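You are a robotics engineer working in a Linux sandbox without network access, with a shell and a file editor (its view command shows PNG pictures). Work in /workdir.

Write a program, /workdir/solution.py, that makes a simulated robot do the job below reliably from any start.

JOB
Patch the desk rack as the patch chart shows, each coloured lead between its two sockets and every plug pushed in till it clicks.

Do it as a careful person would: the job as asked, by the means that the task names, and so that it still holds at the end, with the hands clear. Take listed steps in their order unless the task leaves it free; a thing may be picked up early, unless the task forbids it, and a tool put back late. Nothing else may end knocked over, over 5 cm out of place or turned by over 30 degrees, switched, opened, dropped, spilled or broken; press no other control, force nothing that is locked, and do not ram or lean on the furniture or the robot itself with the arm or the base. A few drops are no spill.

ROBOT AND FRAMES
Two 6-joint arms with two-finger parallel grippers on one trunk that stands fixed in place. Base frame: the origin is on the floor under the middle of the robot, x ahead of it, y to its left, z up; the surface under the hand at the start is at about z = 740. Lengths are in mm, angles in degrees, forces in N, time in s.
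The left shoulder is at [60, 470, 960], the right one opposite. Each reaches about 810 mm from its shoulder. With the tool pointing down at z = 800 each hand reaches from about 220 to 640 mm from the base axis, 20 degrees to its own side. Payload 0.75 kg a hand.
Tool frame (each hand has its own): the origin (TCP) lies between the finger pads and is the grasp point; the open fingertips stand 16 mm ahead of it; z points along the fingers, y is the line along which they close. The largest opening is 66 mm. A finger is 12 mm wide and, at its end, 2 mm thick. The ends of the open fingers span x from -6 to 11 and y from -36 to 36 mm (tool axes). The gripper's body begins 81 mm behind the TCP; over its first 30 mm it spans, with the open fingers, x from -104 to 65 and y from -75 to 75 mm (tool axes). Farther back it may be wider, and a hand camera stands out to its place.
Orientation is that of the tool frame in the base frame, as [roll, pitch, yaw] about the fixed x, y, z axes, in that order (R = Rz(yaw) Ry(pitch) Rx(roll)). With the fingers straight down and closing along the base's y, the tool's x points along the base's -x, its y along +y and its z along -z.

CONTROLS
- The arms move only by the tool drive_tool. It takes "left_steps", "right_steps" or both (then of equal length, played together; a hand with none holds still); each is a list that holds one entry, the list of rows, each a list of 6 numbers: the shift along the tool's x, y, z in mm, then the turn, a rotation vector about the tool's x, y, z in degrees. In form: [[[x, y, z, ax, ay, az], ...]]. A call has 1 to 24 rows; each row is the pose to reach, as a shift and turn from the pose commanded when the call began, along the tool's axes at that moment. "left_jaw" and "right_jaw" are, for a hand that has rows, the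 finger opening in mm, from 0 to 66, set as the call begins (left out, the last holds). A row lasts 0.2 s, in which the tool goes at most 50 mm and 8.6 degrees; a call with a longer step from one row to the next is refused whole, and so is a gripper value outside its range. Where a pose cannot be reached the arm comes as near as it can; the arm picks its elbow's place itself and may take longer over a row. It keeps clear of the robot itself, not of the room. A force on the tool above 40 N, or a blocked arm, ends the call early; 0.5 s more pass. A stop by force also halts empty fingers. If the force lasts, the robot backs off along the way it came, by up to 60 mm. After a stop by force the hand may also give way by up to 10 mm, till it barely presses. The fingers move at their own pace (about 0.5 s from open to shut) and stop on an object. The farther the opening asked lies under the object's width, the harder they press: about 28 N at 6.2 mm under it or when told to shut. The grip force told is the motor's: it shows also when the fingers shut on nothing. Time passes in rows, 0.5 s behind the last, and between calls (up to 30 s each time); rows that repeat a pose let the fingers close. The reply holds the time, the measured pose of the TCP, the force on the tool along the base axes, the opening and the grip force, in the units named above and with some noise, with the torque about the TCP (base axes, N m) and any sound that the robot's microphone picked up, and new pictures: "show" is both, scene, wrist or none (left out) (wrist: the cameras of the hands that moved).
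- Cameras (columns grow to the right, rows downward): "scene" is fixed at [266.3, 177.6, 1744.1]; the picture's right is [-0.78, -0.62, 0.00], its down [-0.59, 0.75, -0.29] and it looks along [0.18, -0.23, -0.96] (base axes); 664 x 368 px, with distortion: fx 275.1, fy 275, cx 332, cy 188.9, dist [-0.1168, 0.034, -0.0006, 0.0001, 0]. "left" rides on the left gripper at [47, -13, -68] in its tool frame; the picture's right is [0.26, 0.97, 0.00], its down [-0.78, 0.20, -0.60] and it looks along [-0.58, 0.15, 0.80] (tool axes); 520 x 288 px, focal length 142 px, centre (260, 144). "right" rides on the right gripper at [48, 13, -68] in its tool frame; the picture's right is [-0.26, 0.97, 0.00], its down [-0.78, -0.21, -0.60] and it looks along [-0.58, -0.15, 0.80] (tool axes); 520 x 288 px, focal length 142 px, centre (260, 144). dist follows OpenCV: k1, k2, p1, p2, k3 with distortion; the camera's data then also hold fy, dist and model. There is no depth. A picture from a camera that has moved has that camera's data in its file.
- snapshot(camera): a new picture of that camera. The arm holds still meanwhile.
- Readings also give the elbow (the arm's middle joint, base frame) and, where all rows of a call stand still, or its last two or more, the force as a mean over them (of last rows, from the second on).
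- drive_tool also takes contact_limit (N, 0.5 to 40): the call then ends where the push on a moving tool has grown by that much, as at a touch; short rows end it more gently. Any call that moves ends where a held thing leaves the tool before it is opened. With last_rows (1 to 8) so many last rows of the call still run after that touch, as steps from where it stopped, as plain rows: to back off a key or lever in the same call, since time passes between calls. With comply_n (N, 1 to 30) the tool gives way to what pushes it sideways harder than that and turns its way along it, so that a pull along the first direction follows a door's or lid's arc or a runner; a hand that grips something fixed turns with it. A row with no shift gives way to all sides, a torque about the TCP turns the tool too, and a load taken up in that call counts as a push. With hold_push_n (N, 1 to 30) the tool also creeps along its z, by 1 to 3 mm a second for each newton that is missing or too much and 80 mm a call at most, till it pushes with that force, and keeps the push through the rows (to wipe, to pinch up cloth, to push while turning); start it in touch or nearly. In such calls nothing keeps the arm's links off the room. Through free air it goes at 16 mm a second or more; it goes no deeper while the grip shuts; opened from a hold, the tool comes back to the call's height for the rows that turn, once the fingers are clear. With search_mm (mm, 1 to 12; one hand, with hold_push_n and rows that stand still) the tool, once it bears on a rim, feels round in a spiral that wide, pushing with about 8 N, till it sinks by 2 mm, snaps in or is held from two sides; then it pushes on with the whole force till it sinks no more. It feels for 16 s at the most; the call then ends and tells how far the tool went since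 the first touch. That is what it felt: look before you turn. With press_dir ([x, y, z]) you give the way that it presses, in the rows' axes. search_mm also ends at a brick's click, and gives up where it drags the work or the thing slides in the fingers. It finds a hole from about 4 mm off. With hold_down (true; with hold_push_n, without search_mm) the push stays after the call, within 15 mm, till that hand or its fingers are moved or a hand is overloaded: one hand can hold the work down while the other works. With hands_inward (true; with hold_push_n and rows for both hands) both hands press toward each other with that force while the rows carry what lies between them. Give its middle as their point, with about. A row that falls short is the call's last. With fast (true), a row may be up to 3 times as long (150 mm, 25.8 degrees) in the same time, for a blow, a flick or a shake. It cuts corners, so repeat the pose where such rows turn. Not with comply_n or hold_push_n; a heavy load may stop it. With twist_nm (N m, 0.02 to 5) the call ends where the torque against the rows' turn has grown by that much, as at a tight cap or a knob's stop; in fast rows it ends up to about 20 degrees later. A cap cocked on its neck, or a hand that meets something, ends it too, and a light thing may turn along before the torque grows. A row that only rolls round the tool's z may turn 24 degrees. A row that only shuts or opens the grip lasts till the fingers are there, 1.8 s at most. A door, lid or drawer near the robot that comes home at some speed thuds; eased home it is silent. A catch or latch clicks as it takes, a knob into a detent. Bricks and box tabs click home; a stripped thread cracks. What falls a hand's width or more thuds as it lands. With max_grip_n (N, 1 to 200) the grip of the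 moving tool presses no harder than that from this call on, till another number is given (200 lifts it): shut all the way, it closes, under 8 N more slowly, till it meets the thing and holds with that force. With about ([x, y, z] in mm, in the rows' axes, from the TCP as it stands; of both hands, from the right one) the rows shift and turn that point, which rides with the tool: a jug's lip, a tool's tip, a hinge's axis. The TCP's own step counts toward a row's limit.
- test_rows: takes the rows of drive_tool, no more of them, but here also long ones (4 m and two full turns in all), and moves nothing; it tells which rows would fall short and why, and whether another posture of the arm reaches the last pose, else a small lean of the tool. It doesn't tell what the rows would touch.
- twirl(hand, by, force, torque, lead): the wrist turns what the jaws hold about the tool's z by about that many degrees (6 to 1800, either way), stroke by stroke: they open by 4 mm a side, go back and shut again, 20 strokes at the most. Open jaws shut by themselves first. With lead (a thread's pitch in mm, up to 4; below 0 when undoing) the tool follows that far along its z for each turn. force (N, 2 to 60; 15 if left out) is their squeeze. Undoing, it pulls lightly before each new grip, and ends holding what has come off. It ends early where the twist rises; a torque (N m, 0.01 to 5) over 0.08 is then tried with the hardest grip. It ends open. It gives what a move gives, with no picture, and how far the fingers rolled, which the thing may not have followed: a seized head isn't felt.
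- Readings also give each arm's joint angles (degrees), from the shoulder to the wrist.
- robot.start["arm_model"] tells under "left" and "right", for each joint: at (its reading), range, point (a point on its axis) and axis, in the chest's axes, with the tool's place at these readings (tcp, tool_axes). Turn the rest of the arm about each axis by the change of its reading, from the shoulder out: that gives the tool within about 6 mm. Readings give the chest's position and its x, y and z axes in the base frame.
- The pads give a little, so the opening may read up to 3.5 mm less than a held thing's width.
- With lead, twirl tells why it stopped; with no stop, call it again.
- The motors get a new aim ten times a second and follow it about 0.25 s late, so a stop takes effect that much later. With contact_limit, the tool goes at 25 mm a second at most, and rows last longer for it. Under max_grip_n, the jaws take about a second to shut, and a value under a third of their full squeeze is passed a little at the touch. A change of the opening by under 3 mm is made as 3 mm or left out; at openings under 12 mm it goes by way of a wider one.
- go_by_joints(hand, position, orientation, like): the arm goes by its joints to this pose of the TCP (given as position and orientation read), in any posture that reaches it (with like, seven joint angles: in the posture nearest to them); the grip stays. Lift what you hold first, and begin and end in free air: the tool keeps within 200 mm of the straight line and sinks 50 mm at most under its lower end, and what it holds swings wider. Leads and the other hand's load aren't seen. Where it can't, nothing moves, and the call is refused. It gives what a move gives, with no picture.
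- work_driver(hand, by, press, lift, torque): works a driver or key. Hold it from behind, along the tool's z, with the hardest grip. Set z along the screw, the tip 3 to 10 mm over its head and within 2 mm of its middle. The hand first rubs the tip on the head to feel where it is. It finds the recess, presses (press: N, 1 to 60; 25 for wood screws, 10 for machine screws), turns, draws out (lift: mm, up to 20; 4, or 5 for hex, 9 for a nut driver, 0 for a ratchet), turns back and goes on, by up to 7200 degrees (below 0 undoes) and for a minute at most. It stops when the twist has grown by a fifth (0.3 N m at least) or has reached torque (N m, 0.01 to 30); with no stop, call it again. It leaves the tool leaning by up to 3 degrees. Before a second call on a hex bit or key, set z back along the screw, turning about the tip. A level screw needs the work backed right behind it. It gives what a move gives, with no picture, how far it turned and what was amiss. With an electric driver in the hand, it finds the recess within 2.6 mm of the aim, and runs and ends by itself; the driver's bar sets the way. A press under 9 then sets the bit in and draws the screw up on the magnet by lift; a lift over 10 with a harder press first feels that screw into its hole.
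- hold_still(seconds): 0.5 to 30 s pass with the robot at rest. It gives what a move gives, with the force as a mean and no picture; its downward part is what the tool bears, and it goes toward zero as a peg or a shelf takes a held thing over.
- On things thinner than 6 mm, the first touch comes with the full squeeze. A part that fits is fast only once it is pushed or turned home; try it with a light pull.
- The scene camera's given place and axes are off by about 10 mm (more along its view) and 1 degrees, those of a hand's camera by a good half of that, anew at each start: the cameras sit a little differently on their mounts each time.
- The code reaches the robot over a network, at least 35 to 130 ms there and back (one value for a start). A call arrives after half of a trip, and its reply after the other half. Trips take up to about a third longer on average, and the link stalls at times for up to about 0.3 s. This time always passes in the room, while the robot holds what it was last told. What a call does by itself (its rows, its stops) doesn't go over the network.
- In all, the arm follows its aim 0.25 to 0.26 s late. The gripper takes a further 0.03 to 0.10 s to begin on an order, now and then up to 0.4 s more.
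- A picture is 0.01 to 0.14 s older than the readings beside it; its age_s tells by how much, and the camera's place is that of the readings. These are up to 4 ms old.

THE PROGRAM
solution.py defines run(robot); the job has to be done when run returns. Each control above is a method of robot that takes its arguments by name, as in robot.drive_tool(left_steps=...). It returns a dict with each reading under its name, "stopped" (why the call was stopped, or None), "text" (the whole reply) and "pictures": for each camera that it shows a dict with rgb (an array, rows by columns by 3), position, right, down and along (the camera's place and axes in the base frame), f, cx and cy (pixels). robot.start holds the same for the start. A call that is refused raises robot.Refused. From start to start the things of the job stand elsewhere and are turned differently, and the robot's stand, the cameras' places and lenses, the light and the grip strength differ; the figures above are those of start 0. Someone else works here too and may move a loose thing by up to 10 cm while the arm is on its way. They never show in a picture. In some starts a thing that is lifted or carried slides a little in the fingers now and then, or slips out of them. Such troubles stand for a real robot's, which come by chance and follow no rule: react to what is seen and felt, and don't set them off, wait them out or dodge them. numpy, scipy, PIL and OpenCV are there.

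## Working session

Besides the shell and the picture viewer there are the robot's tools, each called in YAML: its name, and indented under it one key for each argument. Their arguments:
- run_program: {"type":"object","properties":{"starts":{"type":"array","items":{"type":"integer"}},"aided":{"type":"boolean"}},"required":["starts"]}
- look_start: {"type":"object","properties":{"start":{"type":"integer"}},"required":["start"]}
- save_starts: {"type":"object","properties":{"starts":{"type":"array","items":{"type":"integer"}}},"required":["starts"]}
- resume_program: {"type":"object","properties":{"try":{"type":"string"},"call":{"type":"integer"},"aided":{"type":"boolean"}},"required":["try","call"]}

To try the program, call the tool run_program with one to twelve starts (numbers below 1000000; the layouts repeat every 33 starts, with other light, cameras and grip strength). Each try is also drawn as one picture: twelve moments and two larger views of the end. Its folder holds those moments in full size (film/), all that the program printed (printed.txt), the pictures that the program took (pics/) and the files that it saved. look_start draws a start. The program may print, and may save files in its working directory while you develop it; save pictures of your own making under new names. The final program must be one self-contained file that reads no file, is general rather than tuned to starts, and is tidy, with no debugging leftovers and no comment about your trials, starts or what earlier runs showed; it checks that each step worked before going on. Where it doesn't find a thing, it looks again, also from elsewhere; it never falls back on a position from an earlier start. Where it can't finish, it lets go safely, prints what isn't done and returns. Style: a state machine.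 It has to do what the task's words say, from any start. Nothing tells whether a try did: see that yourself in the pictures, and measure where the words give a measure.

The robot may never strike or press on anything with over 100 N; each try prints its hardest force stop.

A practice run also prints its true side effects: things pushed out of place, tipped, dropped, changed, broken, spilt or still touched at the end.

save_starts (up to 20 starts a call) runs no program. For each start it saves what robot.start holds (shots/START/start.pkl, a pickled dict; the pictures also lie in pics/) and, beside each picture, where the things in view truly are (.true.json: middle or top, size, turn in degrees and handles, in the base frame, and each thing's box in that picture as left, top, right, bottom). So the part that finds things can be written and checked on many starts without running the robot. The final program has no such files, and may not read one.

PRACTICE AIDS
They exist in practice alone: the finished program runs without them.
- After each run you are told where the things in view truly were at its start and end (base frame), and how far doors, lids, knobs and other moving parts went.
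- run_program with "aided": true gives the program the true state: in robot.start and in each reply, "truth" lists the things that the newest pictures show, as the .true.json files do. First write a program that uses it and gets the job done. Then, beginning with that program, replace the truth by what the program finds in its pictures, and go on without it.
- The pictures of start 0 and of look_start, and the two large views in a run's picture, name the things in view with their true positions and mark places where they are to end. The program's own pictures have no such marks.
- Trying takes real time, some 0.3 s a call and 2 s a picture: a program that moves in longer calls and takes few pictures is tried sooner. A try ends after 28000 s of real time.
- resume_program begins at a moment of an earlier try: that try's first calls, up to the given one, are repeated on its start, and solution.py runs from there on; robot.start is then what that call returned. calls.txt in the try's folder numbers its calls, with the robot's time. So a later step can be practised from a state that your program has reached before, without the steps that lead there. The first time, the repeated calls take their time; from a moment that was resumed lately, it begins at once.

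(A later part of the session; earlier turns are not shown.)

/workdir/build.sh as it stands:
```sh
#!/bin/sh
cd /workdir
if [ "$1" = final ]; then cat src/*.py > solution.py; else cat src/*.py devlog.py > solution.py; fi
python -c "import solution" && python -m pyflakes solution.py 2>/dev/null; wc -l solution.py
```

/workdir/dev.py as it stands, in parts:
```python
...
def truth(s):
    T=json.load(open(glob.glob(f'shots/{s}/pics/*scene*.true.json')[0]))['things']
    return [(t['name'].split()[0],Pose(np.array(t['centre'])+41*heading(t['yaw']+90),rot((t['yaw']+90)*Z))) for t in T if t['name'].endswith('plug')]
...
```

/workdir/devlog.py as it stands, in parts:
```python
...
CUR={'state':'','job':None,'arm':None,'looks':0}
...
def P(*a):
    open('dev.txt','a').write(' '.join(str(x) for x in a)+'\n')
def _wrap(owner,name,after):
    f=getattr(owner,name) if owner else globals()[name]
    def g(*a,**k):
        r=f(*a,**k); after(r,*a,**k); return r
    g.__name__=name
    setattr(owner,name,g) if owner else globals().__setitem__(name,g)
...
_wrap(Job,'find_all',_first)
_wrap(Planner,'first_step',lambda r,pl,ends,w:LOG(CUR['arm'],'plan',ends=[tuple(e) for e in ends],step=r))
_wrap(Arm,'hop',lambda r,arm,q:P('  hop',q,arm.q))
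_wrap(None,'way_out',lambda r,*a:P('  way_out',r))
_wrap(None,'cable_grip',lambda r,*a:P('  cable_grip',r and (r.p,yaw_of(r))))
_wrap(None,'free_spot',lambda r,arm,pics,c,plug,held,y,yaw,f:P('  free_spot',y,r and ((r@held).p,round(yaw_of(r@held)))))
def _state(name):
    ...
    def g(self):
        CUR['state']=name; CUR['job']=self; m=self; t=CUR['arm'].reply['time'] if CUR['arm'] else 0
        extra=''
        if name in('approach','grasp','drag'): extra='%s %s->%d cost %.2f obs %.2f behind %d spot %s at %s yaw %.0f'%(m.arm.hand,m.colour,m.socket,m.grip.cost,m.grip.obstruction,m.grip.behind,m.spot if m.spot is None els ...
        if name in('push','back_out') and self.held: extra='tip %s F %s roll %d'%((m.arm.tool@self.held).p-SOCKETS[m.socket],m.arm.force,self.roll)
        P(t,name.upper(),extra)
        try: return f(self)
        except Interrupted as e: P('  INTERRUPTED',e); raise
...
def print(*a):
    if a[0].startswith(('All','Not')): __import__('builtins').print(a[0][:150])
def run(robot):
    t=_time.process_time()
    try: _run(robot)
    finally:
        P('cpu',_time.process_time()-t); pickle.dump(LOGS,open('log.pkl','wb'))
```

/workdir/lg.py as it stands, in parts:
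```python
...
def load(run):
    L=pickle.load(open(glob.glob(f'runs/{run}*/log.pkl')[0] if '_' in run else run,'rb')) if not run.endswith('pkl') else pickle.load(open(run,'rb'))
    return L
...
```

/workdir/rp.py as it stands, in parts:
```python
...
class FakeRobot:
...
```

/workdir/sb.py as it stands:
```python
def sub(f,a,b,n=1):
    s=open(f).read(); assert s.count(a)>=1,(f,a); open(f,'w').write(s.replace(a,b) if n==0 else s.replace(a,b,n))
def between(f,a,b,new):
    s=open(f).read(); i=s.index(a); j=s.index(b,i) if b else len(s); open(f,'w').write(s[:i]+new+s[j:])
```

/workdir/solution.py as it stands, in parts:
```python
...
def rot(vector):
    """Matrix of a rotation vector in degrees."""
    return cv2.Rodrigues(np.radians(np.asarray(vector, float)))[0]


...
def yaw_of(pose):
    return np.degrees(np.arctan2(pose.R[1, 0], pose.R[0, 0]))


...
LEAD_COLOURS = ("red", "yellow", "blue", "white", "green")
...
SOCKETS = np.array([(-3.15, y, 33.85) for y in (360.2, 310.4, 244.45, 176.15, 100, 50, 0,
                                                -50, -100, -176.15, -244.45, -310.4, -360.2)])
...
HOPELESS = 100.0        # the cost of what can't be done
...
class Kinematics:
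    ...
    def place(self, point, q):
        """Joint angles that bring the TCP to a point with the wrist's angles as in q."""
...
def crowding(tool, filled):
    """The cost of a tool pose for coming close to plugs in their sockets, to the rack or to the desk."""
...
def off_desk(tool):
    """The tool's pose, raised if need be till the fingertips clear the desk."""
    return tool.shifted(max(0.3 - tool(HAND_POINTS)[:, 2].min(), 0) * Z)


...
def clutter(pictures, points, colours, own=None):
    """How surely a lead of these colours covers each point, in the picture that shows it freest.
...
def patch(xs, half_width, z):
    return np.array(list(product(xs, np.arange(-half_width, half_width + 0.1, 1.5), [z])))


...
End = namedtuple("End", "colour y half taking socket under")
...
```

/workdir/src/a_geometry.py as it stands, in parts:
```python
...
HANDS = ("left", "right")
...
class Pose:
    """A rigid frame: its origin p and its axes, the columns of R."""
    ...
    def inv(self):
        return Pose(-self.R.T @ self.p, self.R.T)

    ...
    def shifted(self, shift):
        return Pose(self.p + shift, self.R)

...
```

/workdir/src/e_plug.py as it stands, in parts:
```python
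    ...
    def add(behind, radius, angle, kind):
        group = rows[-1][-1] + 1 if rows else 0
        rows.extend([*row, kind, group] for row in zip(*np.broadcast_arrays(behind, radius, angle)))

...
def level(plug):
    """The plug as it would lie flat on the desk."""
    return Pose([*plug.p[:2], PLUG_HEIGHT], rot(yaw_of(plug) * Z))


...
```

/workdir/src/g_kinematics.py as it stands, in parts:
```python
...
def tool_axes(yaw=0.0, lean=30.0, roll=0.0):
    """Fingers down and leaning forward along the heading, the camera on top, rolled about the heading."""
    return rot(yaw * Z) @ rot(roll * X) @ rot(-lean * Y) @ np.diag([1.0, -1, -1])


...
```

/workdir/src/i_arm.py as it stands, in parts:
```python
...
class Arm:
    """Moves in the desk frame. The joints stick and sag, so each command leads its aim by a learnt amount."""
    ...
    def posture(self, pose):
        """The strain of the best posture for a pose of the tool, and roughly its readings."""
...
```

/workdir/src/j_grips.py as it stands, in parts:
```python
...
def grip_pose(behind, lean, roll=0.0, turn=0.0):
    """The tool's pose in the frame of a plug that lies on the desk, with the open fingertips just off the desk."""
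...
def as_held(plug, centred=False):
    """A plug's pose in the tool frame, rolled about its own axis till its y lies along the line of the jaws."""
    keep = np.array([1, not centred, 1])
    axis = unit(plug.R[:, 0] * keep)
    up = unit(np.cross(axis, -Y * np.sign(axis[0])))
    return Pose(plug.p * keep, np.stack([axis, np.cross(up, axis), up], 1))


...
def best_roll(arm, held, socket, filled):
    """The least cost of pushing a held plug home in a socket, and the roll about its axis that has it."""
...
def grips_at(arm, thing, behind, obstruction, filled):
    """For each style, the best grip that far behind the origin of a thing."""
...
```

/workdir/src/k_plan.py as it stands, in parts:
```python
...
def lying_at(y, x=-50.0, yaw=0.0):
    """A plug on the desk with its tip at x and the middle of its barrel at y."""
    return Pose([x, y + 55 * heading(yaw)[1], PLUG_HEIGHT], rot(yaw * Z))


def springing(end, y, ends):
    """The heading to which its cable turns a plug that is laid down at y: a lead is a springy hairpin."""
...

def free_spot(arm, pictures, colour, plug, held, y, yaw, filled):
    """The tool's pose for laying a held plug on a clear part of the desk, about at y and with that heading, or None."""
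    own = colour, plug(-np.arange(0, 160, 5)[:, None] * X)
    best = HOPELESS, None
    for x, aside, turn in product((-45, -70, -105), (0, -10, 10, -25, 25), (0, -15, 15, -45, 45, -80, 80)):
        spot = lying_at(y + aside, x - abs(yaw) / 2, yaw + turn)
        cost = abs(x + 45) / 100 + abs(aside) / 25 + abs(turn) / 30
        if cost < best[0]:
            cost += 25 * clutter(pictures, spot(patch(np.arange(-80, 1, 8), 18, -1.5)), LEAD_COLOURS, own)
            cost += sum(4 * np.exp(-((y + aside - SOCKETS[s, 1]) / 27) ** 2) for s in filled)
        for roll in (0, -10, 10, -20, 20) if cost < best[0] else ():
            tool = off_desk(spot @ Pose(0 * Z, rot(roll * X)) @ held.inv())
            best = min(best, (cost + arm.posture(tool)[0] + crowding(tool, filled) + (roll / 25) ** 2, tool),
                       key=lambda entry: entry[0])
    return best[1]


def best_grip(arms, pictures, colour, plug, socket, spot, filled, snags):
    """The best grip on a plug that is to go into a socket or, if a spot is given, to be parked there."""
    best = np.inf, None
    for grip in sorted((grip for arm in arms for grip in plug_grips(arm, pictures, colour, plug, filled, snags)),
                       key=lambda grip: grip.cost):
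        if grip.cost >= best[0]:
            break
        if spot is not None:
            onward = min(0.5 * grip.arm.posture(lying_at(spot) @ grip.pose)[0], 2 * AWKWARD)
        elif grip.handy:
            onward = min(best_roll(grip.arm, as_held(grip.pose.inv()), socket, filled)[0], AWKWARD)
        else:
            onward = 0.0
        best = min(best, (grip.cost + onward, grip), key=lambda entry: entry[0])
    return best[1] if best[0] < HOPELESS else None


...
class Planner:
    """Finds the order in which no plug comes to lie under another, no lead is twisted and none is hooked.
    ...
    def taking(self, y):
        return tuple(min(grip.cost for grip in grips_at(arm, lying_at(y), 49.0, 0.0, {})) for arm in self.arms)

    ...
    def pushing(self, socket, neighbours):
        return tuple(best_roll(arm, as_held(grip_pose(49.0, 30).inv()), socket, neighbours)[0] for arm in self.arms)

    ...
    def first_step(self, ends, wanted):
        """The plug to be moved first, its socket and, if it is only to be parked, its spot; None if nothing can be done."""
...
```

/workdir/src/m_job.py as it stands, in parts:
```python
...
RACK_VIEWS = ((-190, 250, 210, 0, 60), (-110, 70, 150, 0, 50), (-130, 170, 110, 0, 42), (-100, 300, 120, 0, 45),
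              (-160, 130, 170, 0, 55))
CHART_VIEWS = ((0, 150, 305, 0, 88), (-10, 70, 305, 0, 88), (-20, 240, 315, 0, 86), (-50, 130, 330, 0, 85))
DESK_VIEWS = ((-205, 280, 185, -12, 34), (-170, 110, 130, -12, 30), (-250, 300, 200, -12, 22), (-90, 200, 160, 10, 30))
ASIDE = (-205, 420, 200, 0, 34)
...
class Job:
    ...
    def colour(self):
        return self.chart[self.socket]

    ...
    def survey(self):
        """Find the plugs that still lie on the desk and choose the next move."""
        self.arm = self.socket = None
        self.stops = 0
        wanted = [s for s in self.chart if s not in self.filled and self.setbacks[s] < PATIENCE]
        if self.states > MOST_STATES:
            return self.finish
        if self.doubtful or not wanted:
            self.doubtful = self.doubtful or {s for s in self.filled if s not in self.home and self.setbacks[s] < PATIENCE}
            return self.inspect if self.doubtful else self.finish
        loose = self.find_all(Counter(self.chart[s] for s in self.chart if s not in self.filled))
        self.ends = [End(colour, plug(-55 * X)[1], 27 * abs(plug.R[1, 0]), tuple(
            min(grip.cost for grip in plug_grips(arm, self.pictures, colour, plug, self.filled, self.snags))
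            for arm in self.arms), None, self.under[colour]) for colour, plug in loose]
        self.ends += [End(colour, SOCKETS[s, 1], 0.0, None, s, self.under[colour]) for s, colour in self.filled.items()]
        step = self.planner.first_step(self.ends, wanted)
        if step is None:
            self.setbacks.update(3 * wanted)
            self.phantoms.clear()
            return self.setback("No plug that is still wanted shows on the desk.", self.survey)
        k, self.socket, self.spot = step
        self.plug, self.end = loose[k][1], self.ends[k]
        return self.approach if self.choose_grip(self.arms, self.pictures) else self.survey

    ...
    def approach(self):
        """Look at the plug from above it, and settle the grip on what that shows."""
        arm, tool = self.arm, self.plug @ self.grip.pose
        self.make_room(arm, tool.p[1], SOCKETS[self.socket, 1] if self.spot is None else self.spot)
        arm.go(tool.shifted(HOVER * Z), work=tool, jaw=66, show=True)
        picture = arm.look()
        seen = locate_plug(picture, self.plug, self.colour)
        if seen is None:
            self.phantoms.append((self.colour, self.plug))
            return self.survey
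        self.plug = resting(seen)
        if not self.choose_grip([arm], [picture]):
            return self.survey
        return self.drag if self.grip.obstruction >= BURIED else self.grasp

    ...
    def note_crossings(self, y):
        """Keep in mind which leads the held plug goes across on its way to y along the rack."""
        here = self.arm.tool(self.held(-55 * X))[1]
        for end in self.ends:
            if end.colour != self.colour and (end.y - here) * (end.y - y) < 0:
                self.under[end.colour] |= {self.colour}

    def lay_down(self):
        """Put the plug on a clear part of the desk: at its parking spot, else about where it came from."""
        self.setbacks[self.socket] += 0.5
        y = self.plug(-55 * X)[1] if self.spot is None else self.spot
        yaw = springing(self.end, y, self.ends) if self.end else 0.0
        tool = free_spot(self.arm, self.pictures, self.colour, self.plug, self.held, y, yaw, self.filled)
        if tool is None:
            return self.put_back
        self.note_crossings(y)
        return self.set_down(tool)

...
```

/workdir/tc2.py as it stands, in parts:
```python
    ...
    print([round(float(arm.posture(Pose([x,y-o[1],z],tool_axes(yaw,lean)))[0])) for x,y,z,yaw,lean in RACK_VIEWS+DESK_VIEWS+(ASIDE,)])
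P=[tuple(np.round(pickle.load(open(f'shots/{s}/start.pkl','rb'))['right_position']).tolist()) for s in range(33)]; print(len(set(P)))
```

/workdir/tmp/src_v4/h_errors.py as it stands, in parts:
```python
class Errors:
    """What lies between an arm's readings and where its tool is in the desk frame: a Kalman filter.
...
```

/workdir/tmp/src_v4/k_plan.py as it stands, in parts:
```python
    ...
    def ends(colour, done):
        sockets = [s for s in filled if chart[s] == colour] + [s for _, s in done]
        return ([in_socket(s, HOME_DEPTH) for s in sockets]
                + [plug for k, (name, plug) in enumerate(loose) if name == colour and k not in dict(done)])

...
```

```bash
cd /workdir && cat fe2.py; cat rp.py; cat sb.py; ./build.sh; cat src/e_plug.py | head -70
```

```text
from rp import *
st=pickle.load(open('shots/0/start.pkl','rb')); ORG=pickle.load(open('tmp/ORG.pkl','rb'))
A=[Arm(FakeRobot(st),h) for h in HANDS]
chart={1: "red", 2: "red", 3: "yellow", 4: "yellow", 5: "blue", 9: "blue", 6: "white", 10: "white",7: "green", 11: "green"}
for s in eval('['+sys.argv[1]+']'):
    o=ORG[s]
    for a in A: a.errors=Errors(a.kinematics,o,15)
    PL=Planner(A,chart); t=time.time()
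    loose=[(c,level(p.shifted(-o))) for c,p in truth(s)]
    loose=[(c,p if abs(yaw_of(p))<100 else p@Pose([-82,0,0],rot(180*Z))) for c,p in loose]
    ends=[End(c,p(-55*X)[1],27*abs(p.R[1,0]),tuple(min(g.cost for g in plug_grips(a,[],c,p,{},[])) for a in A),None,frozenset()) for c,p in loose]
    print(s,o[:2],end=' '); T=[]
    for it in range(22):
        t=time.time(); r=PL.first_step(ends,list(chart)); T.append(time.time()-t)
        if r is None: break
        k,so,spot=r; e=ends[k]
        c,ends=PL.shift(ends,k,SOCKETS[so,1] if spot is None else spot,so if spot is None else None)
        print('%s%.0f%s%s'%(e.colour[0],e.y,'>%d'%so if spot is None else '~%.0f'%spot,'(%.0f)'%c if c>1.5 else ''),end=' ',flush=True)
    print('| %.0fs max %.0f'%(sum(T),max(T)))
from dev import *
import dev
def load_pic(f):
    d=json.load(open(f[:-4]+'.json')); d['rgb']=cv2.imread(f)[...,::-1].copy(); return d
class FakeRobot:
    def __init__(s,start): s.start=start
def sub(f,a,b,n=1):
    s=open(f).read(); assert s.count(a)>=1,(f,a); open(f,'w').write(s.replace(a,b) if n==0 else s.replace(a,b,n))
def between(f,a,b,new):
    s=open(f).read(); i=s.index(a); j=s.index(b,i) if b else len(s); open(f,'w').write(s[:i]+new+s[j:])
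2108 solution.py


# ---------------------------------------------------------------- plugs
# A plug's frame: origin at its tip, x the way it points. Its parts are given by their distance behind the tip.

PLUG_HEIGHT, HOME_DEPTH, CABLE_LENGTH = 6.8, 25.0, 350.0
HAIRPIN = 50.0      # between the plugs of a slack lead
FLANK, RING, SHOULDER, BAND, HEEL = range(5)
BODY, BY_BAND, ON_BAND, BESIDE, NOSE = range(5)
Sighting = namedtuple("Sighting", "plug agreeing likeness")


def plug_edges():
    """Edge points of a plug: distance behind the tip, radius, angle from the side facing the camera, kind, group."""
    rows = []

    def add(behind, radius, angle, kind):
        group = rows[-1][-1] + 1 if rows else 0
        rows.extend([*row, kind, group] for row in zip(*np.broadcast_arrays(behind, radius, angle)))

    for angle in (-90, 90):
        for behind in (np.linspace(28, 38, 7), np.linspace(40, 50, 6), np.linspace(65, 73, 5)):
            add(behind, np.interp(behind, [28, 57, 73], [6.2, 6.52, 6.18]), angle, FLANK)
    for behind in (8.2, 12.93):
        add(behind, 3.17, np.linspace(-40, 40, 5), RING)
    add(25.26, 5.8, np.linspace(-50, 50, 9), SHOULDER)
    for behind in (52.16, 62.1):
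        add(behind, 6.52, np.linspace(-55, 55, 11), BAND)
    for side in (-1, 1):
        add(80.6, 4.2, side * np.linspace(42, 58, 3), HEEL)
    rows = np.array(rows)
    return rows[:, 0], rows[:, 1], np.radians(rows[:, 2]), rows[:, 3].astype(int), rows[:, 4].astype(int)


PLUG_EDGES = plug_edges()


def plug_points(tip, axis, eye, behind, radius, angle):
    """Points on the surface of plugs (tips and axes may be batches), as seen from an eye."""
    tip, axis = tip[..., None, :], axis[..., None, :]
    toward = eye - tip
    toward = toward - axis * (toward * axis).sum(-1, keepdims=True)
    distance = np.linalg.norm(toward, axis=-1)
    toward = unit(toward)
    limit = np.arccos(np.minimum(radius / distance, 0.9))
    angle = np.clip(angle, -limit, limit)[..., None]
    across = np.cross(axis, toward)
    return tip - behind[:, None] * axis + radius[:, None] * (np.cos(angle) * toward + np.sin(angle) * across)


def plug_pixels(picture, plug, behind, radius, angle):
    return picture.project(picture.camera, plug_points(plug.p, plug.R[:, 0], picture.camera.p, behind, radius, angle))


def telling_colour(colour):
    """The direction in colour that tells a plug from the desk, lit or in shadow."""
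    if colour == "white":
        return np.array([0.1, 0.5, 0.85])
    paint = np.array(PAINTS[colour][0], float)
    return paint - unit(WOOD) * (paint @ unit(WOOD))


def measure_plug_edges(picture, plug, colour, reach):
    """Edge points of a plug near where its pose expects them: index, pixel, normal, standard error and contrast."""
    behind, radius, angle, kind, group = PLUG_EDGES
    uv = plug_pixels(picture, plug, behind, radius, angle)
    side = kind == FLANK
    tangent = plug_pixels(picture, plug, behind + side, radius, angle + 0.05 * ~side) - uv
    inner = plug_pixels(picture, plug, behind + np.where(kind == HEEL, -1, ~side), radius, angle * ~side) - uv
    scale = np.linalg.norm(plug_pixels(picture, plug, behind + 1, radius, angle) - uv, axis=1)
```

```bash
cd /workdir && cat > rc.py <<'E'
from rp import *
st=pickle.load(open('shots/0/start.pkl','rb')); ORG=pickle.load(open('tmp/ORG.pkl','rb'))
A=[Arm(FakeRobot(st),h) for h in HANDS]
chart={1: "red", 2: "red", 3: "yellow", 4: "yellow", 5: "blue", 9: "blue", 6: "white", 10: "white",7: "green", 11: "green"}
for s in sorted(range(33),key=lambda s:(round(ORG[s][0]/25),ORG[s][1])):
    o=ORG[s]
    for a in A: a.errors=Errors(a.kinematics,o,15)
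    PL=Planner(A,chart)
    ys=np.arange(-480,481,20)
    T=np.array([PL.taking(int(y)) for y in ys])
    Pu=np.array([PL.pushing(k,()) for k in range(13)])
    loose=[(c,level(p.shifted(-o))) for c,p in truth(s)]
    print('%2d'%s,np.round(o[:2]),'L take>=%4d R take<=%4d'%(ys[T[:,0]<4].min(),ys[T[:,1]<4].max()),'L push<=%d R push>=%d'%(np.where(Pu[:,0]<4)[0].max(),np.where(Pu[:,1]<4)[0].min()),
       ' '.join('%s%.0f'%(c[0],p(-55*X)[1]) for c,p in sorted(loose,key=lambda e:-e[1](-55*X)[1])))
E
python rc.py
```

```text
 3 [ 505. -110.] L take>=  40 R take<= 180 L push<=6 R push>=3 y295 y257 r200 r150 w82 w31 b-93 b-142 g-249 g-301
15 [ 505. -110.] L take>=  40 R take<= 180 L push<=6 R push>=3 y314 y266 r119 r70 w-1 w-51 b-163 b-215 g-287 g-339
12 [505. -60.] L take>= -20 R take<= 140 L push<=7 R push>=4 y394 y343 r258 r208 w116 w64 b-14 b-66 g-151 g-203
17 [505. -60.] L take>= -20 R take<= 140 L push<=7 R push>=4 y290 y238 r128 r78 w-13 w-57 b-134 b-178 g-259 g-310
 5 [505. -10.] L take>= -60 R take<=  80 L push<=8 R push>=4 y280 y228 r193 r137 w81 w30 b-113 b-157 g-234 g-286
30 [505. -10.] L take>= -60 R take<=  80 L push<=8 R push>=4 y262 y210 r133 r89 w41 w-10 b-91 b-143 g-261 g-310
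 9 [505.  40.] L take>=-120 R take<=  40 L push<=8 R push>=5 y294 y249 r122 r77 w38 w-20 b-81 b-135 g-241 g-290
21 [505.  90.] L take>=-160 R take<= -20 L push<=9 R push>=6 y282 y231 r144 r96 w4 w-47 b-111 b-142 g-215 g-267
 0 [555. -60.] L take>=   0 R take<= 120 L push<=6 R push>=4 y273 y225 r163 r112 w10 w-35 b-141 b-193 g-271 g-323
 2 [555. -60.] L take>=   0 R take<= 120 L push<=6 R push>=4 y325 y271 r183 r134 w-51 w-96 b-159 b-203 g-265 g-316
23 [555. -60.] L take>=   0 R take<= 120 L push<=6 R push>=4 y338 y286 r193 r141 w31 w-18 b-125 b-177 g-301 g-353
 4 [555. -10.] L take>= -40 R take<=  60 L push<=7 R push>=5 y302 y262 r180 r125 w73 w20 b-95 b-143 g-244 g-295
 6 [555. -10.] L take>= -40 R take<=  60 L push<=7 R push>=5 y307 y263 r137 r100 w27 w-24 b-118 b-169 g-233 g-285
10 [555. -10.] L take>= -40 R take<=  60 L push<=7 R push>=5 y308 y257 r126 r66 w2 w-46 b-109 b-161 g-214 g-261
11 [555. -10.] L take>= -40 R take<=  60 L push<=7 R push>=5 y352 y303 r125 r73 w7 w-44 b-135 b-153 g-218 g-271
13 [555. -10.] L take>= -40 R take<=  60 L push<=7 R push>=5 y338 y287 r170 r119 w69 w17 b-103 b-157 g-239 g-287
14 [555. -10.] L take>= -40 R take<=  60 L push<=7 R push>=5 y339 y290 r167 r117 w34 w-18 b-74 b-119 g-225 g-276
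16 [555. -10.] L take>= -40 R take<=  60 L push<=7 R push>=5 y306 y253 r189 r144 w47 w-2 b-96 b-136 g-308 g-358
18 [555. -10.] L take>= -40 R take<=  60 L push<=7 R push>=5 y282 y236 r157 r111 w80 w29 b-79 b-131 g-276 g-323
20 [555. -10.] L take>= -40 R take<=  60 L push<=7 R push>=5 y321 y274 r161 r109 w8 w-46 b-103 b-151 g-241 g-291
22 [555. -10.] L take>= -40 R take<=  60 L push<=7 R push>=5 y288 y243 r161 r110 w-17 w-69 b-123 b-173 g-263 g-309
24 [555. -10.] L take>= -40 R take<=  60 L push<=7 R push>=5 y349 y298 r260 r209 w130 w78 b-36 b-89 g-228 g-274
26 [555. -10.] L take>= -40 R take<=  60 L push<=7 R push>=5 y311 y260 r126 r82 w39 w-13 b-106 b-156 g-220 g-265
27 [555. -10.] L take>= -40 R take<=  60 L push<=7 R push>=5 y328 y279 r130 r80 w29 w-21 b-91 b-140 g-282 g-332
28 [555. -10.] L take>= -40 R take<=  60 L push<=7 R push>=5 y280 y234 r166 r117 w44 w-7 b-125 b-182 g-250 g-299
29 [555. -10.] L take>= -40 R take<=  60 L push<=7 R push>=5 y313 y262 r121 r70 w25 w-23 b-117 b-169 g-258 g-306
31 [555. -10.] L take>= -40 R take<=  60 L push<=7 R push>=5 y294 y242 r164 r113 w-6 w-48 b-107 b-150 g-244 g-292
 1 [555.  40.] L take>=-100 R take<=  20 L push<=8 R push>=6 y278 y228 r173 r126 w74 w22 b-84 b-135 g-273 g-320
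 7 [555.  40.] L take>=-100 R take<=  20 L push<=8 R push>=6 y305 y256 r144 r92 w2 w-50 b-154 b-206 g-285 g-336
 8 [555.  40.] L take>=-100 R take<=  20 L push<=8 R push>=6 y293 y245 r174 r123 w62 w11 b-77 b-125 g-207 g-258
19 [555.  40.] L take>=-100 R take<=  20 L push<=8 R push>=6 y284 y238 r180 r136 w-10 w-64 b-139 b-187 g-212 g-264
25 [555.  40.] L take>=-100 R take<=  20 L push<=8 R push>=6 y299 y253 r176 r136 w54 w2 b-160 b-216 g-269 g-311
32 [555.  40.] L take>=-100 R take<=  20 L push<=8 R push>=6 y264 y215 r182 r142 w29 w-13 b-150 b-197 g-252 g-304
```

```bash
cd /workdir && sed -n 70,234p src/e_plug.py; cat > rv.py <<'E'
from rp import *
st=pickle.load(open('shots/0/start.pkl','rb')); ORG=pickle.load(open('tmp/ORG.pkl','rb'))
A=[Arm(FakeRobot(st),h) for h in HANDS]
seen=set()
for s in range(33):
    o=ORG[s]; k=(round(o[0]/5)*5,round(o[1]/10)*10)
    if k in seen: continue
    seen.add(k)
    for a in A: a.errors=Errors(a.kinematics,o,15)
    V=RACK_VIEWS+((-130,130,190,0,55),(-140,190,170,0,55))+DESK_VIEWS+(ASIDE,(-200,330,230,0,30))
    print(k,[ [round(a.posture(Pose([x,a.side*y-o[1],z],tool_axes(a.side*yaw,lean)))[0]) for x,y,z,yaw,lean in V] for a in A][0],
      'push5',[round(best_roll(a,as_held(grip_pose(49.0,30).inv()),5,(6,))[0],1) for a in A],'Ltake',[round(min(g.cost for g in grips_at(A[0],lying_at(y),49.,0,{})),1) for y in (-40,-70,-100,-130)])
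E
python rv.py
```

```text
    scale = np.linalg.norm(plug_pixels(picture, plug, behind + 1, radius, angle) - uv, axis=1)
    eye = -plug.inv()(picture.camera.p)[0]
    use = picture.free(uv, reach + 2) & (scale > np.array([0.3, 0.9, 0.3, 0.35, 0.9])[kind])
    index = np.flatnonzero(use & ((kind != SHOULDER) | (eye > 15)) & ((kind != HEEL) | (eye < 90)))
    if len(index) < 8:
        return index[:0], uv[:0], uv[:0], scale[:0], scale[:0]
    uv, normal, kind = uv[index], unit(tangent[index])[:, ::-1] * [1, -1], kind[index]
    inward = np.sign((inner[index] * normal).sum(1))
    known = np.outer(inward * np.isin(kind, (FLANK, SHOULDER, HEEL)), telling_colour(colour))
    offset, strength = find_edges(picture, uv, normal, reach, kind == RING, group[index], 0.6, known)
    found = uv + offset[:, None] * normal
    error = edge_spread(strength) * np.array([1.7, 1.0, 1.3, 0.8, 1.3])[kind]
    before, after = (sample(picture.rgb, found + k * normal).mean(1) + 10 for k in (-2.5, 2.5))
    contrast = (before - after) / (before + after) * (kind != RING)
    return [part[strength > 5] for part in (index, found, normal, error, contrast)]


def plug_moved(plug, step):
    """The plug moved in its own axes about the middle of its barrel."""
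    middle = Pose([-45.0, 0, 0])
    return plug @ middle.moved(step[:6]) @ middle.inv()


def fit_plug_edges(picture, prior, colour, spread, step):
    """Refine a plug's step from a prior pose on its edges. Returns its pose and how many edge points agree.

    A seventh parameter tells how far the bright side of an edge spreads into the dark one."""
    step, agreeing = np.r_[step, 0.0], 0
    for reach in (4, 2.5, 1.5):
        index, found, normal, error, contrast = measure_plug_edges(picture, plug_moved(prior, step), colour, reach)
        if len(index) < 12:
            return plug_moved(prior, step), 0
        parts = [part[index] for part in PLUG_EDGES[:3]]

        def misfit(s):
            off = ((plug_pixels(picture, plug_moved(prior, s), *parts) - found) * normal).sum(1)
            return (off + (0.1 + s[6]) * contrast) / error

        step, _, residual = robust_fit(misfit, step, 1.5, np.r_[spread, 0.12])
        agreeing = int((np.abs(residual * error) < 0.7).sum())
    return plug_moved(prior, step), agreeing


def plug_patches():
    """Points on and round a plug: distance behind the tip, radius, angle, weight of its paint there, and part."""
    rows = []
    for behind in (27, 31, 36, 41, 46, 50, 65, 69, 73, 78):
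        part = BY_BAND if 45 < behind < 70 else BODY
        rows += [(behind, 6.3 - 1.5 * (behind > 75), angle, 1.0, part) for angle in (-45, 0, 45)]
        rows += [(behind, radius, angle, -0.45, BESIDE) for radius in (8.5, 11.5) for angle in (-90, 90)]
    rows += [(behind, 6.7, angle, -0.4, ON_BAND) for behind in (55.5, 57.5, 59.5) for angle in (-35, 0, 35)]
    rows += [(behind, 6.0, angle, -0.5, BESIDE) for behind in (10, 16, 22, 86) for angle in (-90, 90)]
    rows += [(behind, 2.0, angle, -0.3, NOSE) for behind in (6, 11, 16, 21) for angle in (-90, 90)]
    rows += [(behind, 2.0, 0, 0.7, BODY) for behind in (85, 89, 93)]
    rows = np.array(rows)
    return rows[:, 0], rows[:, 1], np.radians(rows[:, 2]), rows[:, 3], rows[:, 4]


PLUG_PATCHES = plug_patches()


def plug_likeness(picture, colour, tips, axes):
    """How much the picture shows a plug of this colour at each of a batch of poses; 1 is a perfect match."""
    behind, radius, angle, weight, part = PLUG_PATCHES
    uv = picture.project(picture.camera, plug_points(tips, axes, picture.camera.p, behind, radius, angle))
    seen = picture.free(uv, 0)
    paint = sample(picture.paints[PAINT[colour]], uv)
    seen &= (weight < 0) | (sum(picture.paint_at(PAINT[name], uv) for name in LEAD_COLOURS if name != colour) < 0.6)
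    light = sample(picture.rgb, uv) @ unit(np.array(PAINTS[colour][0], np.float32))

    def mean(values, which):
        return (values * seen)[:, part == which].sum(1) / np.maximum(seen[:, part == which].sum(1), 1)

    full = np.maximum(weight, 0)
    shape = (paint * weight * seen).sum(1) / np.maximum(seen @ full, 0.6 * full.sum())
    band = np.clip(1 - mean(light, ON_BAND) / (mean(light, BY_BAND) + 1), 0, 1)
    band = np.where(seen[:, part == ON_BAND].sum(1) > 2, 0.25 + 0.75 * np.tanh(band / 0.4), 0.75)
    return shape * band * (1 - (0.25 if colour == "white" else 0.5) * mean(paint, NOSE))


def match_plug(picture, prior, colour, spread):
    """The step from a prior pose at which the picture looks most like a plug, and the likeness there."""
    def score(steps):
        axes = Rotation.from_rotvec(np.radians(steps[:, 3:])).apply(X)
        tips = prior(steps[:, :3] + 45 * (axes - X))
        return plug_likeness(picture, colour, tips, axes @ prior.R.T) - 0.003 * ((steps / spread) ** 2).sum(1)

    return best_of_swarm(score, spread, 7, 150)


def recognise_plug(picture, prior, colour, spread):
    """A sighting of a plug that is expected near a prior pose."""
    spread = np.array(spread, float)
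    step, likeness = match_plug(picture, prior, colour, spread)
    fits = [fit_plug_edges(picture, prior, colour, spread, start) for start in (step, np.zeros(6))]
    return Sighting(*fits[fits[1][1] > fits[0][1]], likeness)


def level(plug):
    """The plug as it would lie flat on the desk."""
    return Pose([*plug.p[:2], PLUG_HEIGHT], rot(yaw_of(plug) * Z))


def resting(plug):
    """The plug lying flat, unless it is clearly propped up by something."""
    pitch = np.degrees(np.arcsin(plug.R[2, 0]))
    if plug(-50 * X)[2] < PLUG_HEIGHT + 3 and abs(pitch) < 7:
        return level(plug)
    return Pose(plug.p, rot(yaw_of(plug) * Z) @ rot(-pitch * Y))


def in_socket(socket, depth, roll=0.0):
    """A plug on a socket's axis, its tip that far in."""
    return Pose(SOCKETS[socket] + depth * X, rot(roll * X))


def mask_plug(picture, plug, blocked):
    """Block the pixels of a plug's barrel, or free a strip along its middle that was taken for the fingers."""
    stops, radius = ((26, 55, 80), 7.0) if blocked else ((0, 45, 95), 5.6)
    behind, angle = np.array(list(product(stops, np.radians([-90, 90])))).T
    outline = plug_pixels(picture, plug, behind, np.full(6, radius), angle)
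    if np.abs(outline).max() < 2000:
        cv2.fillConvexPoly(picture.blocked, cv2.convexHull(np.rint(outline).astype(np.int32)), int(blocked))


def find_plugs(picture, colour, least=0.25):
    """The plugs of one colour that lie on the desk in a picture: likeness and pose, the best first."""
    grid = np.stack(np.meshgrid(np.arange(-380, -8, 2.5), np.arange(-620, 620, 2.5), [PLUG_HEIGHT]), -1)[:, :, 0]
    uv = picture.project(picture.camera, grid)
    paint = sample(picture.paints[PAINT[colour]], uv) * picture.free(uv, 0)
    body = cv2.blur(paint.astype(np.float32), (4, 4)) - cv2.blur(paint.astype(np.float32), (17, 17))
    peaks = np.flatnonzero((body > 0.25) & (body > cv2.dilate(body, np.ones((3, 3))) - 0.12))
    spots = grid.reshape(-1, 3)[peaks[np.argsort(-body.ravel()[peaks])[:250]]]
    if not len(spots):
        return []
    yaws = np.arange(0, 360, 10.0)
    spot, yaw, behind = (a.ravel() for a in np.meshgrid(np.arange(len(spots)), np.arange(len(yaws)), [34, 42, 70]))
    axes = np.array([heading(a) for a in yaws])[yaw]
    tips = spots[spot] + behind[:, None] * axes
    values = np.concatenate([plug_likeness(picture, colour, tips[k:k + 4000], axes[k:k + 4000])
                             for k in range(0, len(tips), 4000)])
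    values[tips[:, 0] > 5] = 0
    found, bands = [], tips - 52 * axes
    while len(found) < 4 and values.max() > 0.7 * least:
        best = values.argmax()
        prior = Pose(tips[best], rot(yaws[yaw[best]] * Z))
        step, value = match_plug(picture, prior, colour, np.array([3, 2, 0.5, 0.1, 0.5, 5]))
        found.append((value, plug_moved(prior, step)))
        local = found[-1][1].inv()(bands) + 52 * X
        values[(np.abs(local[:, 0]) < 32) & (np.abs(local[:, 1]) < 10)] = 0
    return sorted((entry for entry in found if entry[0] > least), key=lambda entry: -entry[0])


def locate_plug(picture, prior, colour):
    """The pose of a plug that a close picture shows about at a prior pose, be it propped up, or None."""
    seen = recognise_plug(picture, prior, colour, [6, 5, 2, 0.1, 3, 6])
    if seen.agreeing < 60:
        eye = picture.camera.p
        for _, plug in find_plugs(picture, colour):
            middle = plug(-50 * X)
            for height in (PLUG_HEIGHT, 18, 30, 42) if np.linalg.norm(middle - prior(-50 * X)) < 45 else ():
                raised = plug.shifted((eye - middle) * (height - middle[2]) / (eye - middle)[2])
                other = recognise_plug(picture, raised, colour, [4, 3, 5, 0.1, 10, 5])
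                seen = other if other.agreeing > seen.agreeing + 8 else seen
    return seen.plug if seen.likeness > 0.5 and seen.agreeing > 32 else None
(555, -60) [0, 0, 0, 0, 0, 0, 0, 0, 0, 0, 0, 0, 0] push5 [np.float64(0.2), np.float64(0.1)] Ltake [np.float64(115.0), inf, inf, inf]
(555, 40) [0, 0, 0, 0, 0, 0, 0, 0, 0, 0, 0, 0, 0] push5 [np.float64(0.0), np.float64(106.1)] Ltake [np.float64(0.2), np.float64(0.6), np.float64(1.5), np.float64(109.9)]
(505, -110) [0, 0, 0, 0, 125, 0, 115, 0, 0, 0, 0, 0, 0] push5 [np.float64(0.3), np.float64(0.0)] Ltake [inf, inf, inf, inf]
(555, -10) [0, 0, 0, 0, 0, 0, 0, 0, 0, 0, 0, 0, 0] push5 [np.float64(0.0), np.float64(0.7)] Ltake [np.float64(1.5), np.float64(106.5), inf, inf]
(505, -10) [0, 0, 0, 0, 125, 0, 115, 0, 0, 0, 0, 0, 0] push5 [np.float64(0.0), np.float64(0.1)] Ltake [np.float64(0.6), np.float64(1.6), np.float64(108.2), inf]
(505, 40) [0, 0, 0, 0, 125, 0, 115, 0, 0, 0, 0, 0, 0] push5 [np.float64(0.0), np.float64(1.1)] Ltake [np.float64(0.2), np.float64(0.2), np.float64(0.6), np.float64(102.3)]
(505, -60) [0, 0, 0, 0, 125, 0, 115, 0, 0, 0, 0, 0, 0] push5 [np.float64(0.0), np.float64(0.0)] Ltake [np.float64(105.0), inf, inf, inf]
(505, 90) [0, 0, 0, 0, 125, 0, 115, 0, 0, 0, 0, 0, 0] push5 [np.float64(0.0), np.float64(109.7)] Ltake [np.float64(0.2), np.float64(0.2), np.float64(0.2), np.float64(0.2)]
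```

```bash
cd /workdir && python - <<'E'
from sb import *
sub('src/m_job.py','(-160, 130, 170, 0, 55))','(-130, 130, 190, 0, 55))')
between('src/k_plan.py','def free_spot','    return best[1]\n\n\ndef best_grip','''def free_spot(arm, pictures, colour, plug, held, place, yaw, filled):
    """The tool's pose for laying a held plug on a clear part of the desk, about at a place and with a heading, or None."""
    own = colour, plug(-np.arange(0, 160, 5)[:, None] * X)
    best = HOPELESS, None
    for back, aside, turn in product((0, 15, -20, -45), (0, -10, 10, -25, 25), (0, -15, 15, -45, 45, -80, 80)):
        y = place[1] + aside
        spot = lying_at(y, place[0] + back - abs(yaw) / 2, yaw + turn)
        cost = abs(back) / 50 + abs(aside) / 20 + abs(turn) / 30
        if cost < best[0]:
            cost += 25 * clutter(pictures, spot(patch(np.arange(-80, 1, 8), 18, -1.5)), LEAD_COLOURS, own)
            cost += sum(4 * np.exp(-((y - SOCKETS[s, 1]) / 27) ** 2) for s in filled)
        for roll in (0, -10, 10, -20, 20) if cost < best[0] else ():
            tool = off_desk(spot @ Pose(0 * Z, rot(roll * X)) @ held.inv())
            best = min(best, (cost + arm.posture(tool)[0] + crowding(tool, filled) + (roll / 25) ** 2, tool),
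                       key=lambda entry: entry[0])
''')
sub('src/k_plan.py','lying_at(spot) @ grip.pose','lying_at(spot[1], spot[0]) @ grip.pose')
sub('src/m_job.py','if self.spot is None else self.spot)\n        arm.go','if self.spot is None else self.spot[1])\n        arm.go')
sub('src/m_job.py','''        y = self.plug(-55 * X)[1] if self.spot is None else self.spot
        yaw = springing(self.end, y, self.ends) if self.end else 0.0
        tool = free_spot(self.arm, self.pictures, self.colour, self.plug, self.held, y, yaw, self.filled)
''','''        place = self.spot or (-45.0, self.plug(-55 * X)[1])
        yaw = springing(self.end, place[1], self.ends) if self.end else 0.0
        tool = free_spot(self.arm, self.pictures, self.colour, self.plug, self.held, place, yaw, self.filled)
''')
sub('src/m_job.py','self.note_crossings(y)\n        return self.set_down','self.note_crossings(place[1])\n        return self.set_down')
sub('src/m_job.py','        step = self.planner.first_step(self.ends, wanted)','        self.loose = loose\n        step = self.planner.first_step(self.ends, wanted)')
sub('devlog.py',"m.spot if m.spot is None else round(m.spot)","m.spot if m.spot is None else round(m.spot[1])")
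sub('devlog.py',"P('  free_spot',y,","P('  free_spot',y[1],")
sub('devlog.py',"_wrap(Planner,'first_step'","#SCRIPT\n_wrap(Planner,'first_step'")
E
cat > script.py <<'E'
VARIANT={0:'BP',28:'GP',29:'BP',31:'GP',13:'GP',22:'BP',1:'BP',23:'GI',26:'BI',14:'GI',6:'BL',4:'GT'}
USED=Counter()
def _script(self,ends,wanted):
    job=CUR['job']; v=VARIANT[CUR['start']]; USED['n']+=1
    if USED['n']>24:
        job.states=10**3; return None
    def loose(c): return sorted((k for k,e in enumerate(ends) if e.colour[0]==c and e.socket is None),key=lambda k:-ends[k].y)
    def y(k): return ends[k].y
    def x(k): return job.loose[k][1](-55*X)[0]+55
    F=job.filled
    def seat(c,i,s):
        L=loose(c)
        if s in F or not L or USED[s]>=4: return None
        k=L[i]; push=self.pushing(s,())
        if min(a+b for a,b in zip(ends[k].taking,push))>20 and s==5 and USED['h']<2:
            USED['h']+=1; return k,s,(-45.,-92.)
        USED[s]+=1; return k,s,None
    def park(c,i,s,spot,cond,n=2):
        L=loose(c); key=(c,i,spot[1] if c in 'wg' else 0)
        if len(L)!=n or USED[key]>=2 or not cond(L[i]): return None
        USED[key]+=1; return L[i],s,spot
    R=[]
    if v[0]=='B':
        if 1 not in F:
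            R+=[lambda:park('y',0,4,(-55.,412.),lambda k:y(k)<385),lambda:park('y',-1,3,(-55.,362.),lambda k:y(k)<345)]
        R+=[lambda:seat('r',0,1),lambda:seat('r',-1,2)]
    elif 4 not in F and 3 not in F:
        y0=USED.setdefault('y0',max([300]+[y(k) for k in loose('y')]))
        R+=[lambda:park('r',0,1,(-50.,y0+110),lambda k:y(k)<y0+70),lambda:park('r',-1,2,(-50.,y0+60),lambda k:y(k)<y0+30)]
    G=loose('g')
    if v[1]=='P' and 10 not in F:
        R+=[lambda:park('g',0,7,(-90.,-266.),lambda k:y(k)<-262 and (y(k)<-276 or x(k)>-75))]
    if v[1]=='T':
        if 11 not in F: R+=[lambda:park('g',-1,7,(-50.,-368.),lambda k:y(k)>-345)]
        R+=[lambda:seat('g',0,11)]
    else:
        if v[1]!='P': R+=[lambda:park('g',0,7,(-45.,-260.),lambda k:y(k)<-276)]
        R+=[lambda:seat('g',-1,11)]
    if v[1]=='P' and 10 not in F:
        R+=[lambda:park('g',0,7,(-90.,-268.),lambda k:y(k)>-245 or y(k)<-280 or x(k)>-75,1)]
    if v[1]=='L' and 10 not in F:
        R+=[lambda:park('g',0,7,(-50.,-365.),lambda k:y(k)>-340,1)]
    if v[1]=='I' and 9 not in F:
        R+=[lambda:park('g',0,7,(-45.,-250.),lambda k:y(k)>-215,1)]
    R+=[lambda:seat('b',-1,9)]
    if 6 not in F: R+=[lambda:park('w',-1,10,(-45.,-48.),lambda k:y(k)>-38)]
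    R+=[lambda:seat('w',0,6),lambda:seat('b',0,5)]
    if v[1]=='I':
        if 7 not in F: R+=[lambda:park('w',0,10,(-35.,-108.),lambda k:y(k)>-88,1)]
        R+=[lambda:seat('g',0,7),lambda:seat('w',0,10)]
    else: R+=[lambda:seat('w',0,10),lambda:seat('g',0,7)]
    if v[0]=='B': R+=[lambda:seat('y',-1,3),lambda:seat('y',0,4)]
    else: R+=[lambda:seat('y',-1,4),lambda:seat('y',0,3),lambda:seat('r',-1,2),lambda:seat('r',0,1)]
    for r in R:
        step=r()
        if step: return step
    job.states=10**3
Planner.first_step=_script
E
python - <<'E'
import pickle
from sb import *
ids={tuple(round(v) for v in pickle.load(open(f'/workdir/shots/{s}/start.pkl','rb'))['right_position']):s for s in range(33)}
print(len(ids))
open('/workdir/script.py','a').write('IDS=%r\n'%ids)
sub('/workdir/devlog.py','    t=_time.process_time()\n',"    t=_time.process_time()\n    if 'IDS' in globals(): CUR['start']=IDS[min(IDS,key=lambda k:np.linalg.norm(np.array(k)-robot.start['right_position']))]\n")
open('/workdir/build.sh','w').write('''#!/bin/sh
cd /workdir
if [ "$1" = final ]; then cat src/*.py > solution.py
elif [ "$1" = script ]; then (cat src/*.py; sed '/^#SCRIPT/r script.py' devlog.py) > solution.py
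else cat src/*.py devlog.py > solution.py; fi
python -c "import solution" && python -m pyflakes solution.py 2>/dev/null; wc -l solution.py
''')
E
grep -n "states" src/m_job.py; ./build.sh script; cat dev.py | head -30
```

```text
33
45:        self.states = self.stops = 0
53:        while state and self.states < MOST_STATES + 30:
54:            self.states += 1
153:        if self.states > MOST_STATES:
2171 solution.py
import glob,pickle,time,json,sys
for _f in sorted(glob.glob('/workdir/src/*.py')): exec(compile(open(_f).read(),_f,'exec'))
from mont import mont
np.set_printoptions(suppress=True,precision=2,linewidth=170)
def bgr(pic,s=1):
    return cv2.resize(np.clip(pic.rgb[...,::-1],0,255).astype(np.uint8),None,fx=s,fy=s,interpolation=cv2.INTER_CUBIC)
def dots(im,uv,s,col=(255,0,255),r=1):
    for u in np.asarray(uv).reshape(-1,2):
        if np.abs(u).max()<5000: cv2.circle(im,tuple(np.rint(((u+.5)*s-.5)*16).astype(int)),int(r*16),col,-1,cv2.LINE_AA,4)
def rectify(pic,cam,o,a,b,w,h,img=None):
    i,j=np.meshgrid(np.arange(w),np.arange(h))
    uv=pic.project(cam,np.array(o,float)+i[...,None]*np.array(a,float)+j[...,None]*np.array(b,float))
    return cv2.remap(pic.rgb if img is None else img,uv.astype(np.float32),None,cv2.INTER_CUBIC),pic.free(uv)
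def read_pose(rep,h): return Pose(rep[h+'_position'],Rotation.from_euler('xyz',rep[h+'_orientation'],degrees=True).as_matrix())
COLS=('yellow','red','white','blue','green')
def truth(s):
    T=json.load(open(glob.glob(f'shots/{s}/pics/*scene*.true.json')[0]))['things']
    return [(t['name'].split()[0],Pose(np.array(t['centre'])+41*heading(t['yaw']+90),rot((t['yaw']+90)*Z))) for t in T if t['name'].endswith('plug')]
def yaw_of(p): return np.degrees(np.arctan2(p.R[1,0],p.R[0,0]))
def scatter(x,y,c=None,title='',w=250,h=250):
    im=np.full((h,w,3),255,np.uint8); x=np.array(x);y=np.array(y); x0,x1,y0,y1=x.min(),x.max(),y.min(),y.max()
    f=lambda a,b:(int(10+(a-x0)/(x1-x0+1e-9)*(w-20)),int(h-10-(b-y0)/(y1-y0+1e-9)*(h-45)))
    cv2.line(im,f(0,y0),f(0,y1),(200,200,200));cv2.line(im,f(x0,0),f(x1,0),(200,200,200))
    for k in range(len(x)): cv2.circle(im,f(x[k],y[k]),2,{'r':(0,0,255),'g':(0,160,0),'b':(255,0,0)}[c[k] if c is not None else 'b'],-1)
    cv2.putText(im,title,(2,11),0,.4,0);cv2.putText(im,f'x {x0:.2f}..{x1:.2f} y {y0:.2f}..{y1:.2f}',(2,25),0,.4,0);cv2.rectangle(im,(0,0),(w-1,h-1),0);return im
```

```bash
cd /workdir && cat > ts.py <<'E'
import solution as S, pickle, glob, json, numpy as np, types
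from solution import *
from rp import truth, FakeRobot
st=pickle.load(open('shots/0/start.pkl','rb')); ORG=pickle.load(open('tmp/ORG.pkl','rb'))
S.LOG=lambda *a,**k:None; S.P=lambda *a:None
A=[Arm(FakeRobot(st),h) for h in HANDS]
chart={1: "red", 2: "red", 3: "yellow", 4: "yellow", 5: "blue", 9: "blue", 6: "white", 10: "white",7: "green", 11: "green"}
for s in S.VARIANT:
    o=ORG[s]
    for a in A: a.errors=Errors(a.kinematics,o,15)
    PL=Planner(A,chart); S.USED.clear(); S.CUR['start']=s
    job=types.SimpleNamespace(filled={},states=0); S.CUR['job']=job
    loose=[(c,level(Pose(p.p-o,p.R))) for c,p in truth(s)]
    loose=[(c,p if abs(yaw_of(p))<100 else p@Pose([-82,0,0],rot(180*Z))) for c,p in loose]
    out=[]
    while 1:
        job.loose=loose
        ends=[End(c,p(-55*X)[1],0,PL.taking(round(p(-55*X)[1])),None,frozenset()) for c,p in loose]
        r=PL.first_step(ends,list(chart))
        if r is None: break
        k,so,spot=r; e=ends[k]
        out.append('%s%.0f%s'%(e.colour[0],e.y,'>%d'%so if spot is None else '~%.0f'%spot[1]))
        if spot is None: job.filled[so]=e.colour; loose.pop(k)
        else: loose[k]=(e.colour,lying_at(spot[1],spot[0]))
    __import__('builtins').print(s,S.VARIANT[s],' '.join(out))
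E
python ts.py
```

```text
0 BP y273~412 y225~362 r163>1 r112>2 g-271~-266 g-323>11 b-193>9 w-35~-48 w10>6 b-141>5 w-48>10 g-266>7 y362>3 y412>4
28 GP r166~410 r117~360 g-299>11 b-182>9 w-7~-48 w44>6 b-125>5 w-48>10 g-250>7 y234>4 y280>3 r360>2 r410>1
29 BP y313~412 y262~362 r121>1 r70>2 g-306>11 g-258~-268 b-169>9 w-23~-48 w25>6 b-117>5 w-48>10 g-268>7 y362>3 y412>4
31 GP r164~410 r113~360 g-292>11 g-244~-268 b-150>9 w-6>6 b-107>5 w-48>10 g-268>7 y242>4 y294>3 r360>2 r410>1
13 GP r170~448 r119~398 g-287>11 g-239~-268 b-157>9 w17~-48 w69>6 b-103>5 w-48>10 g-268>7 y287>4 y338>3 r398>2 r448>1
22 BP y288~412 y243~362 r161>1 r110>2 g-309>11 b-173>9 w-17>6 b-123>5 w-69>10 g-263>7 y362>3 y412>4
1 BP y278~412 y228~362 r173>1 r126>2 g-273~-266 g-320>11 b-135>9 w22~-48 w74>6 b-84>5 w-48>10 g-266>7 y362>3 y412>4
23 GI r193~448 r141~398 g-301~-260 g-353>11 b-177>9 w-18~-48 w31>6 b-125>5 w-48~-108 g-260>7 w-108>10 y286>4 y338>3 r398>2 r448>1
26 BI y311~412 y260~362 r126>1 r82>2 g-265>11 b-156>9 w-13~-48 w39>6 b-106>5 w-48~-108 g-220>7 w-108>10 y362>3 y412>4
14 GI r167~449 r117~399 g-276>11 b-119>9 w-18~-48 w34>6 b-74>5 w-48~-108 g-225>7 w-108>10 y290>4 y339>3 r399>2 r449>1
6 BL y307~412 y263~362 r137>1 r100>2 g-285>11 g-233~-365 b-169>9 w-24~-48 w27>6 b-118>5 w-48>10 g-365>7 y362>3 y412>4
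4 GT r180~412 r125~362 g-295~-368 g-244>11 b-143>9 w20~-48 w73>6 b-95>5 w-48>10 g-368>7 y262>4 y302>3 r362>2 r412>1
```

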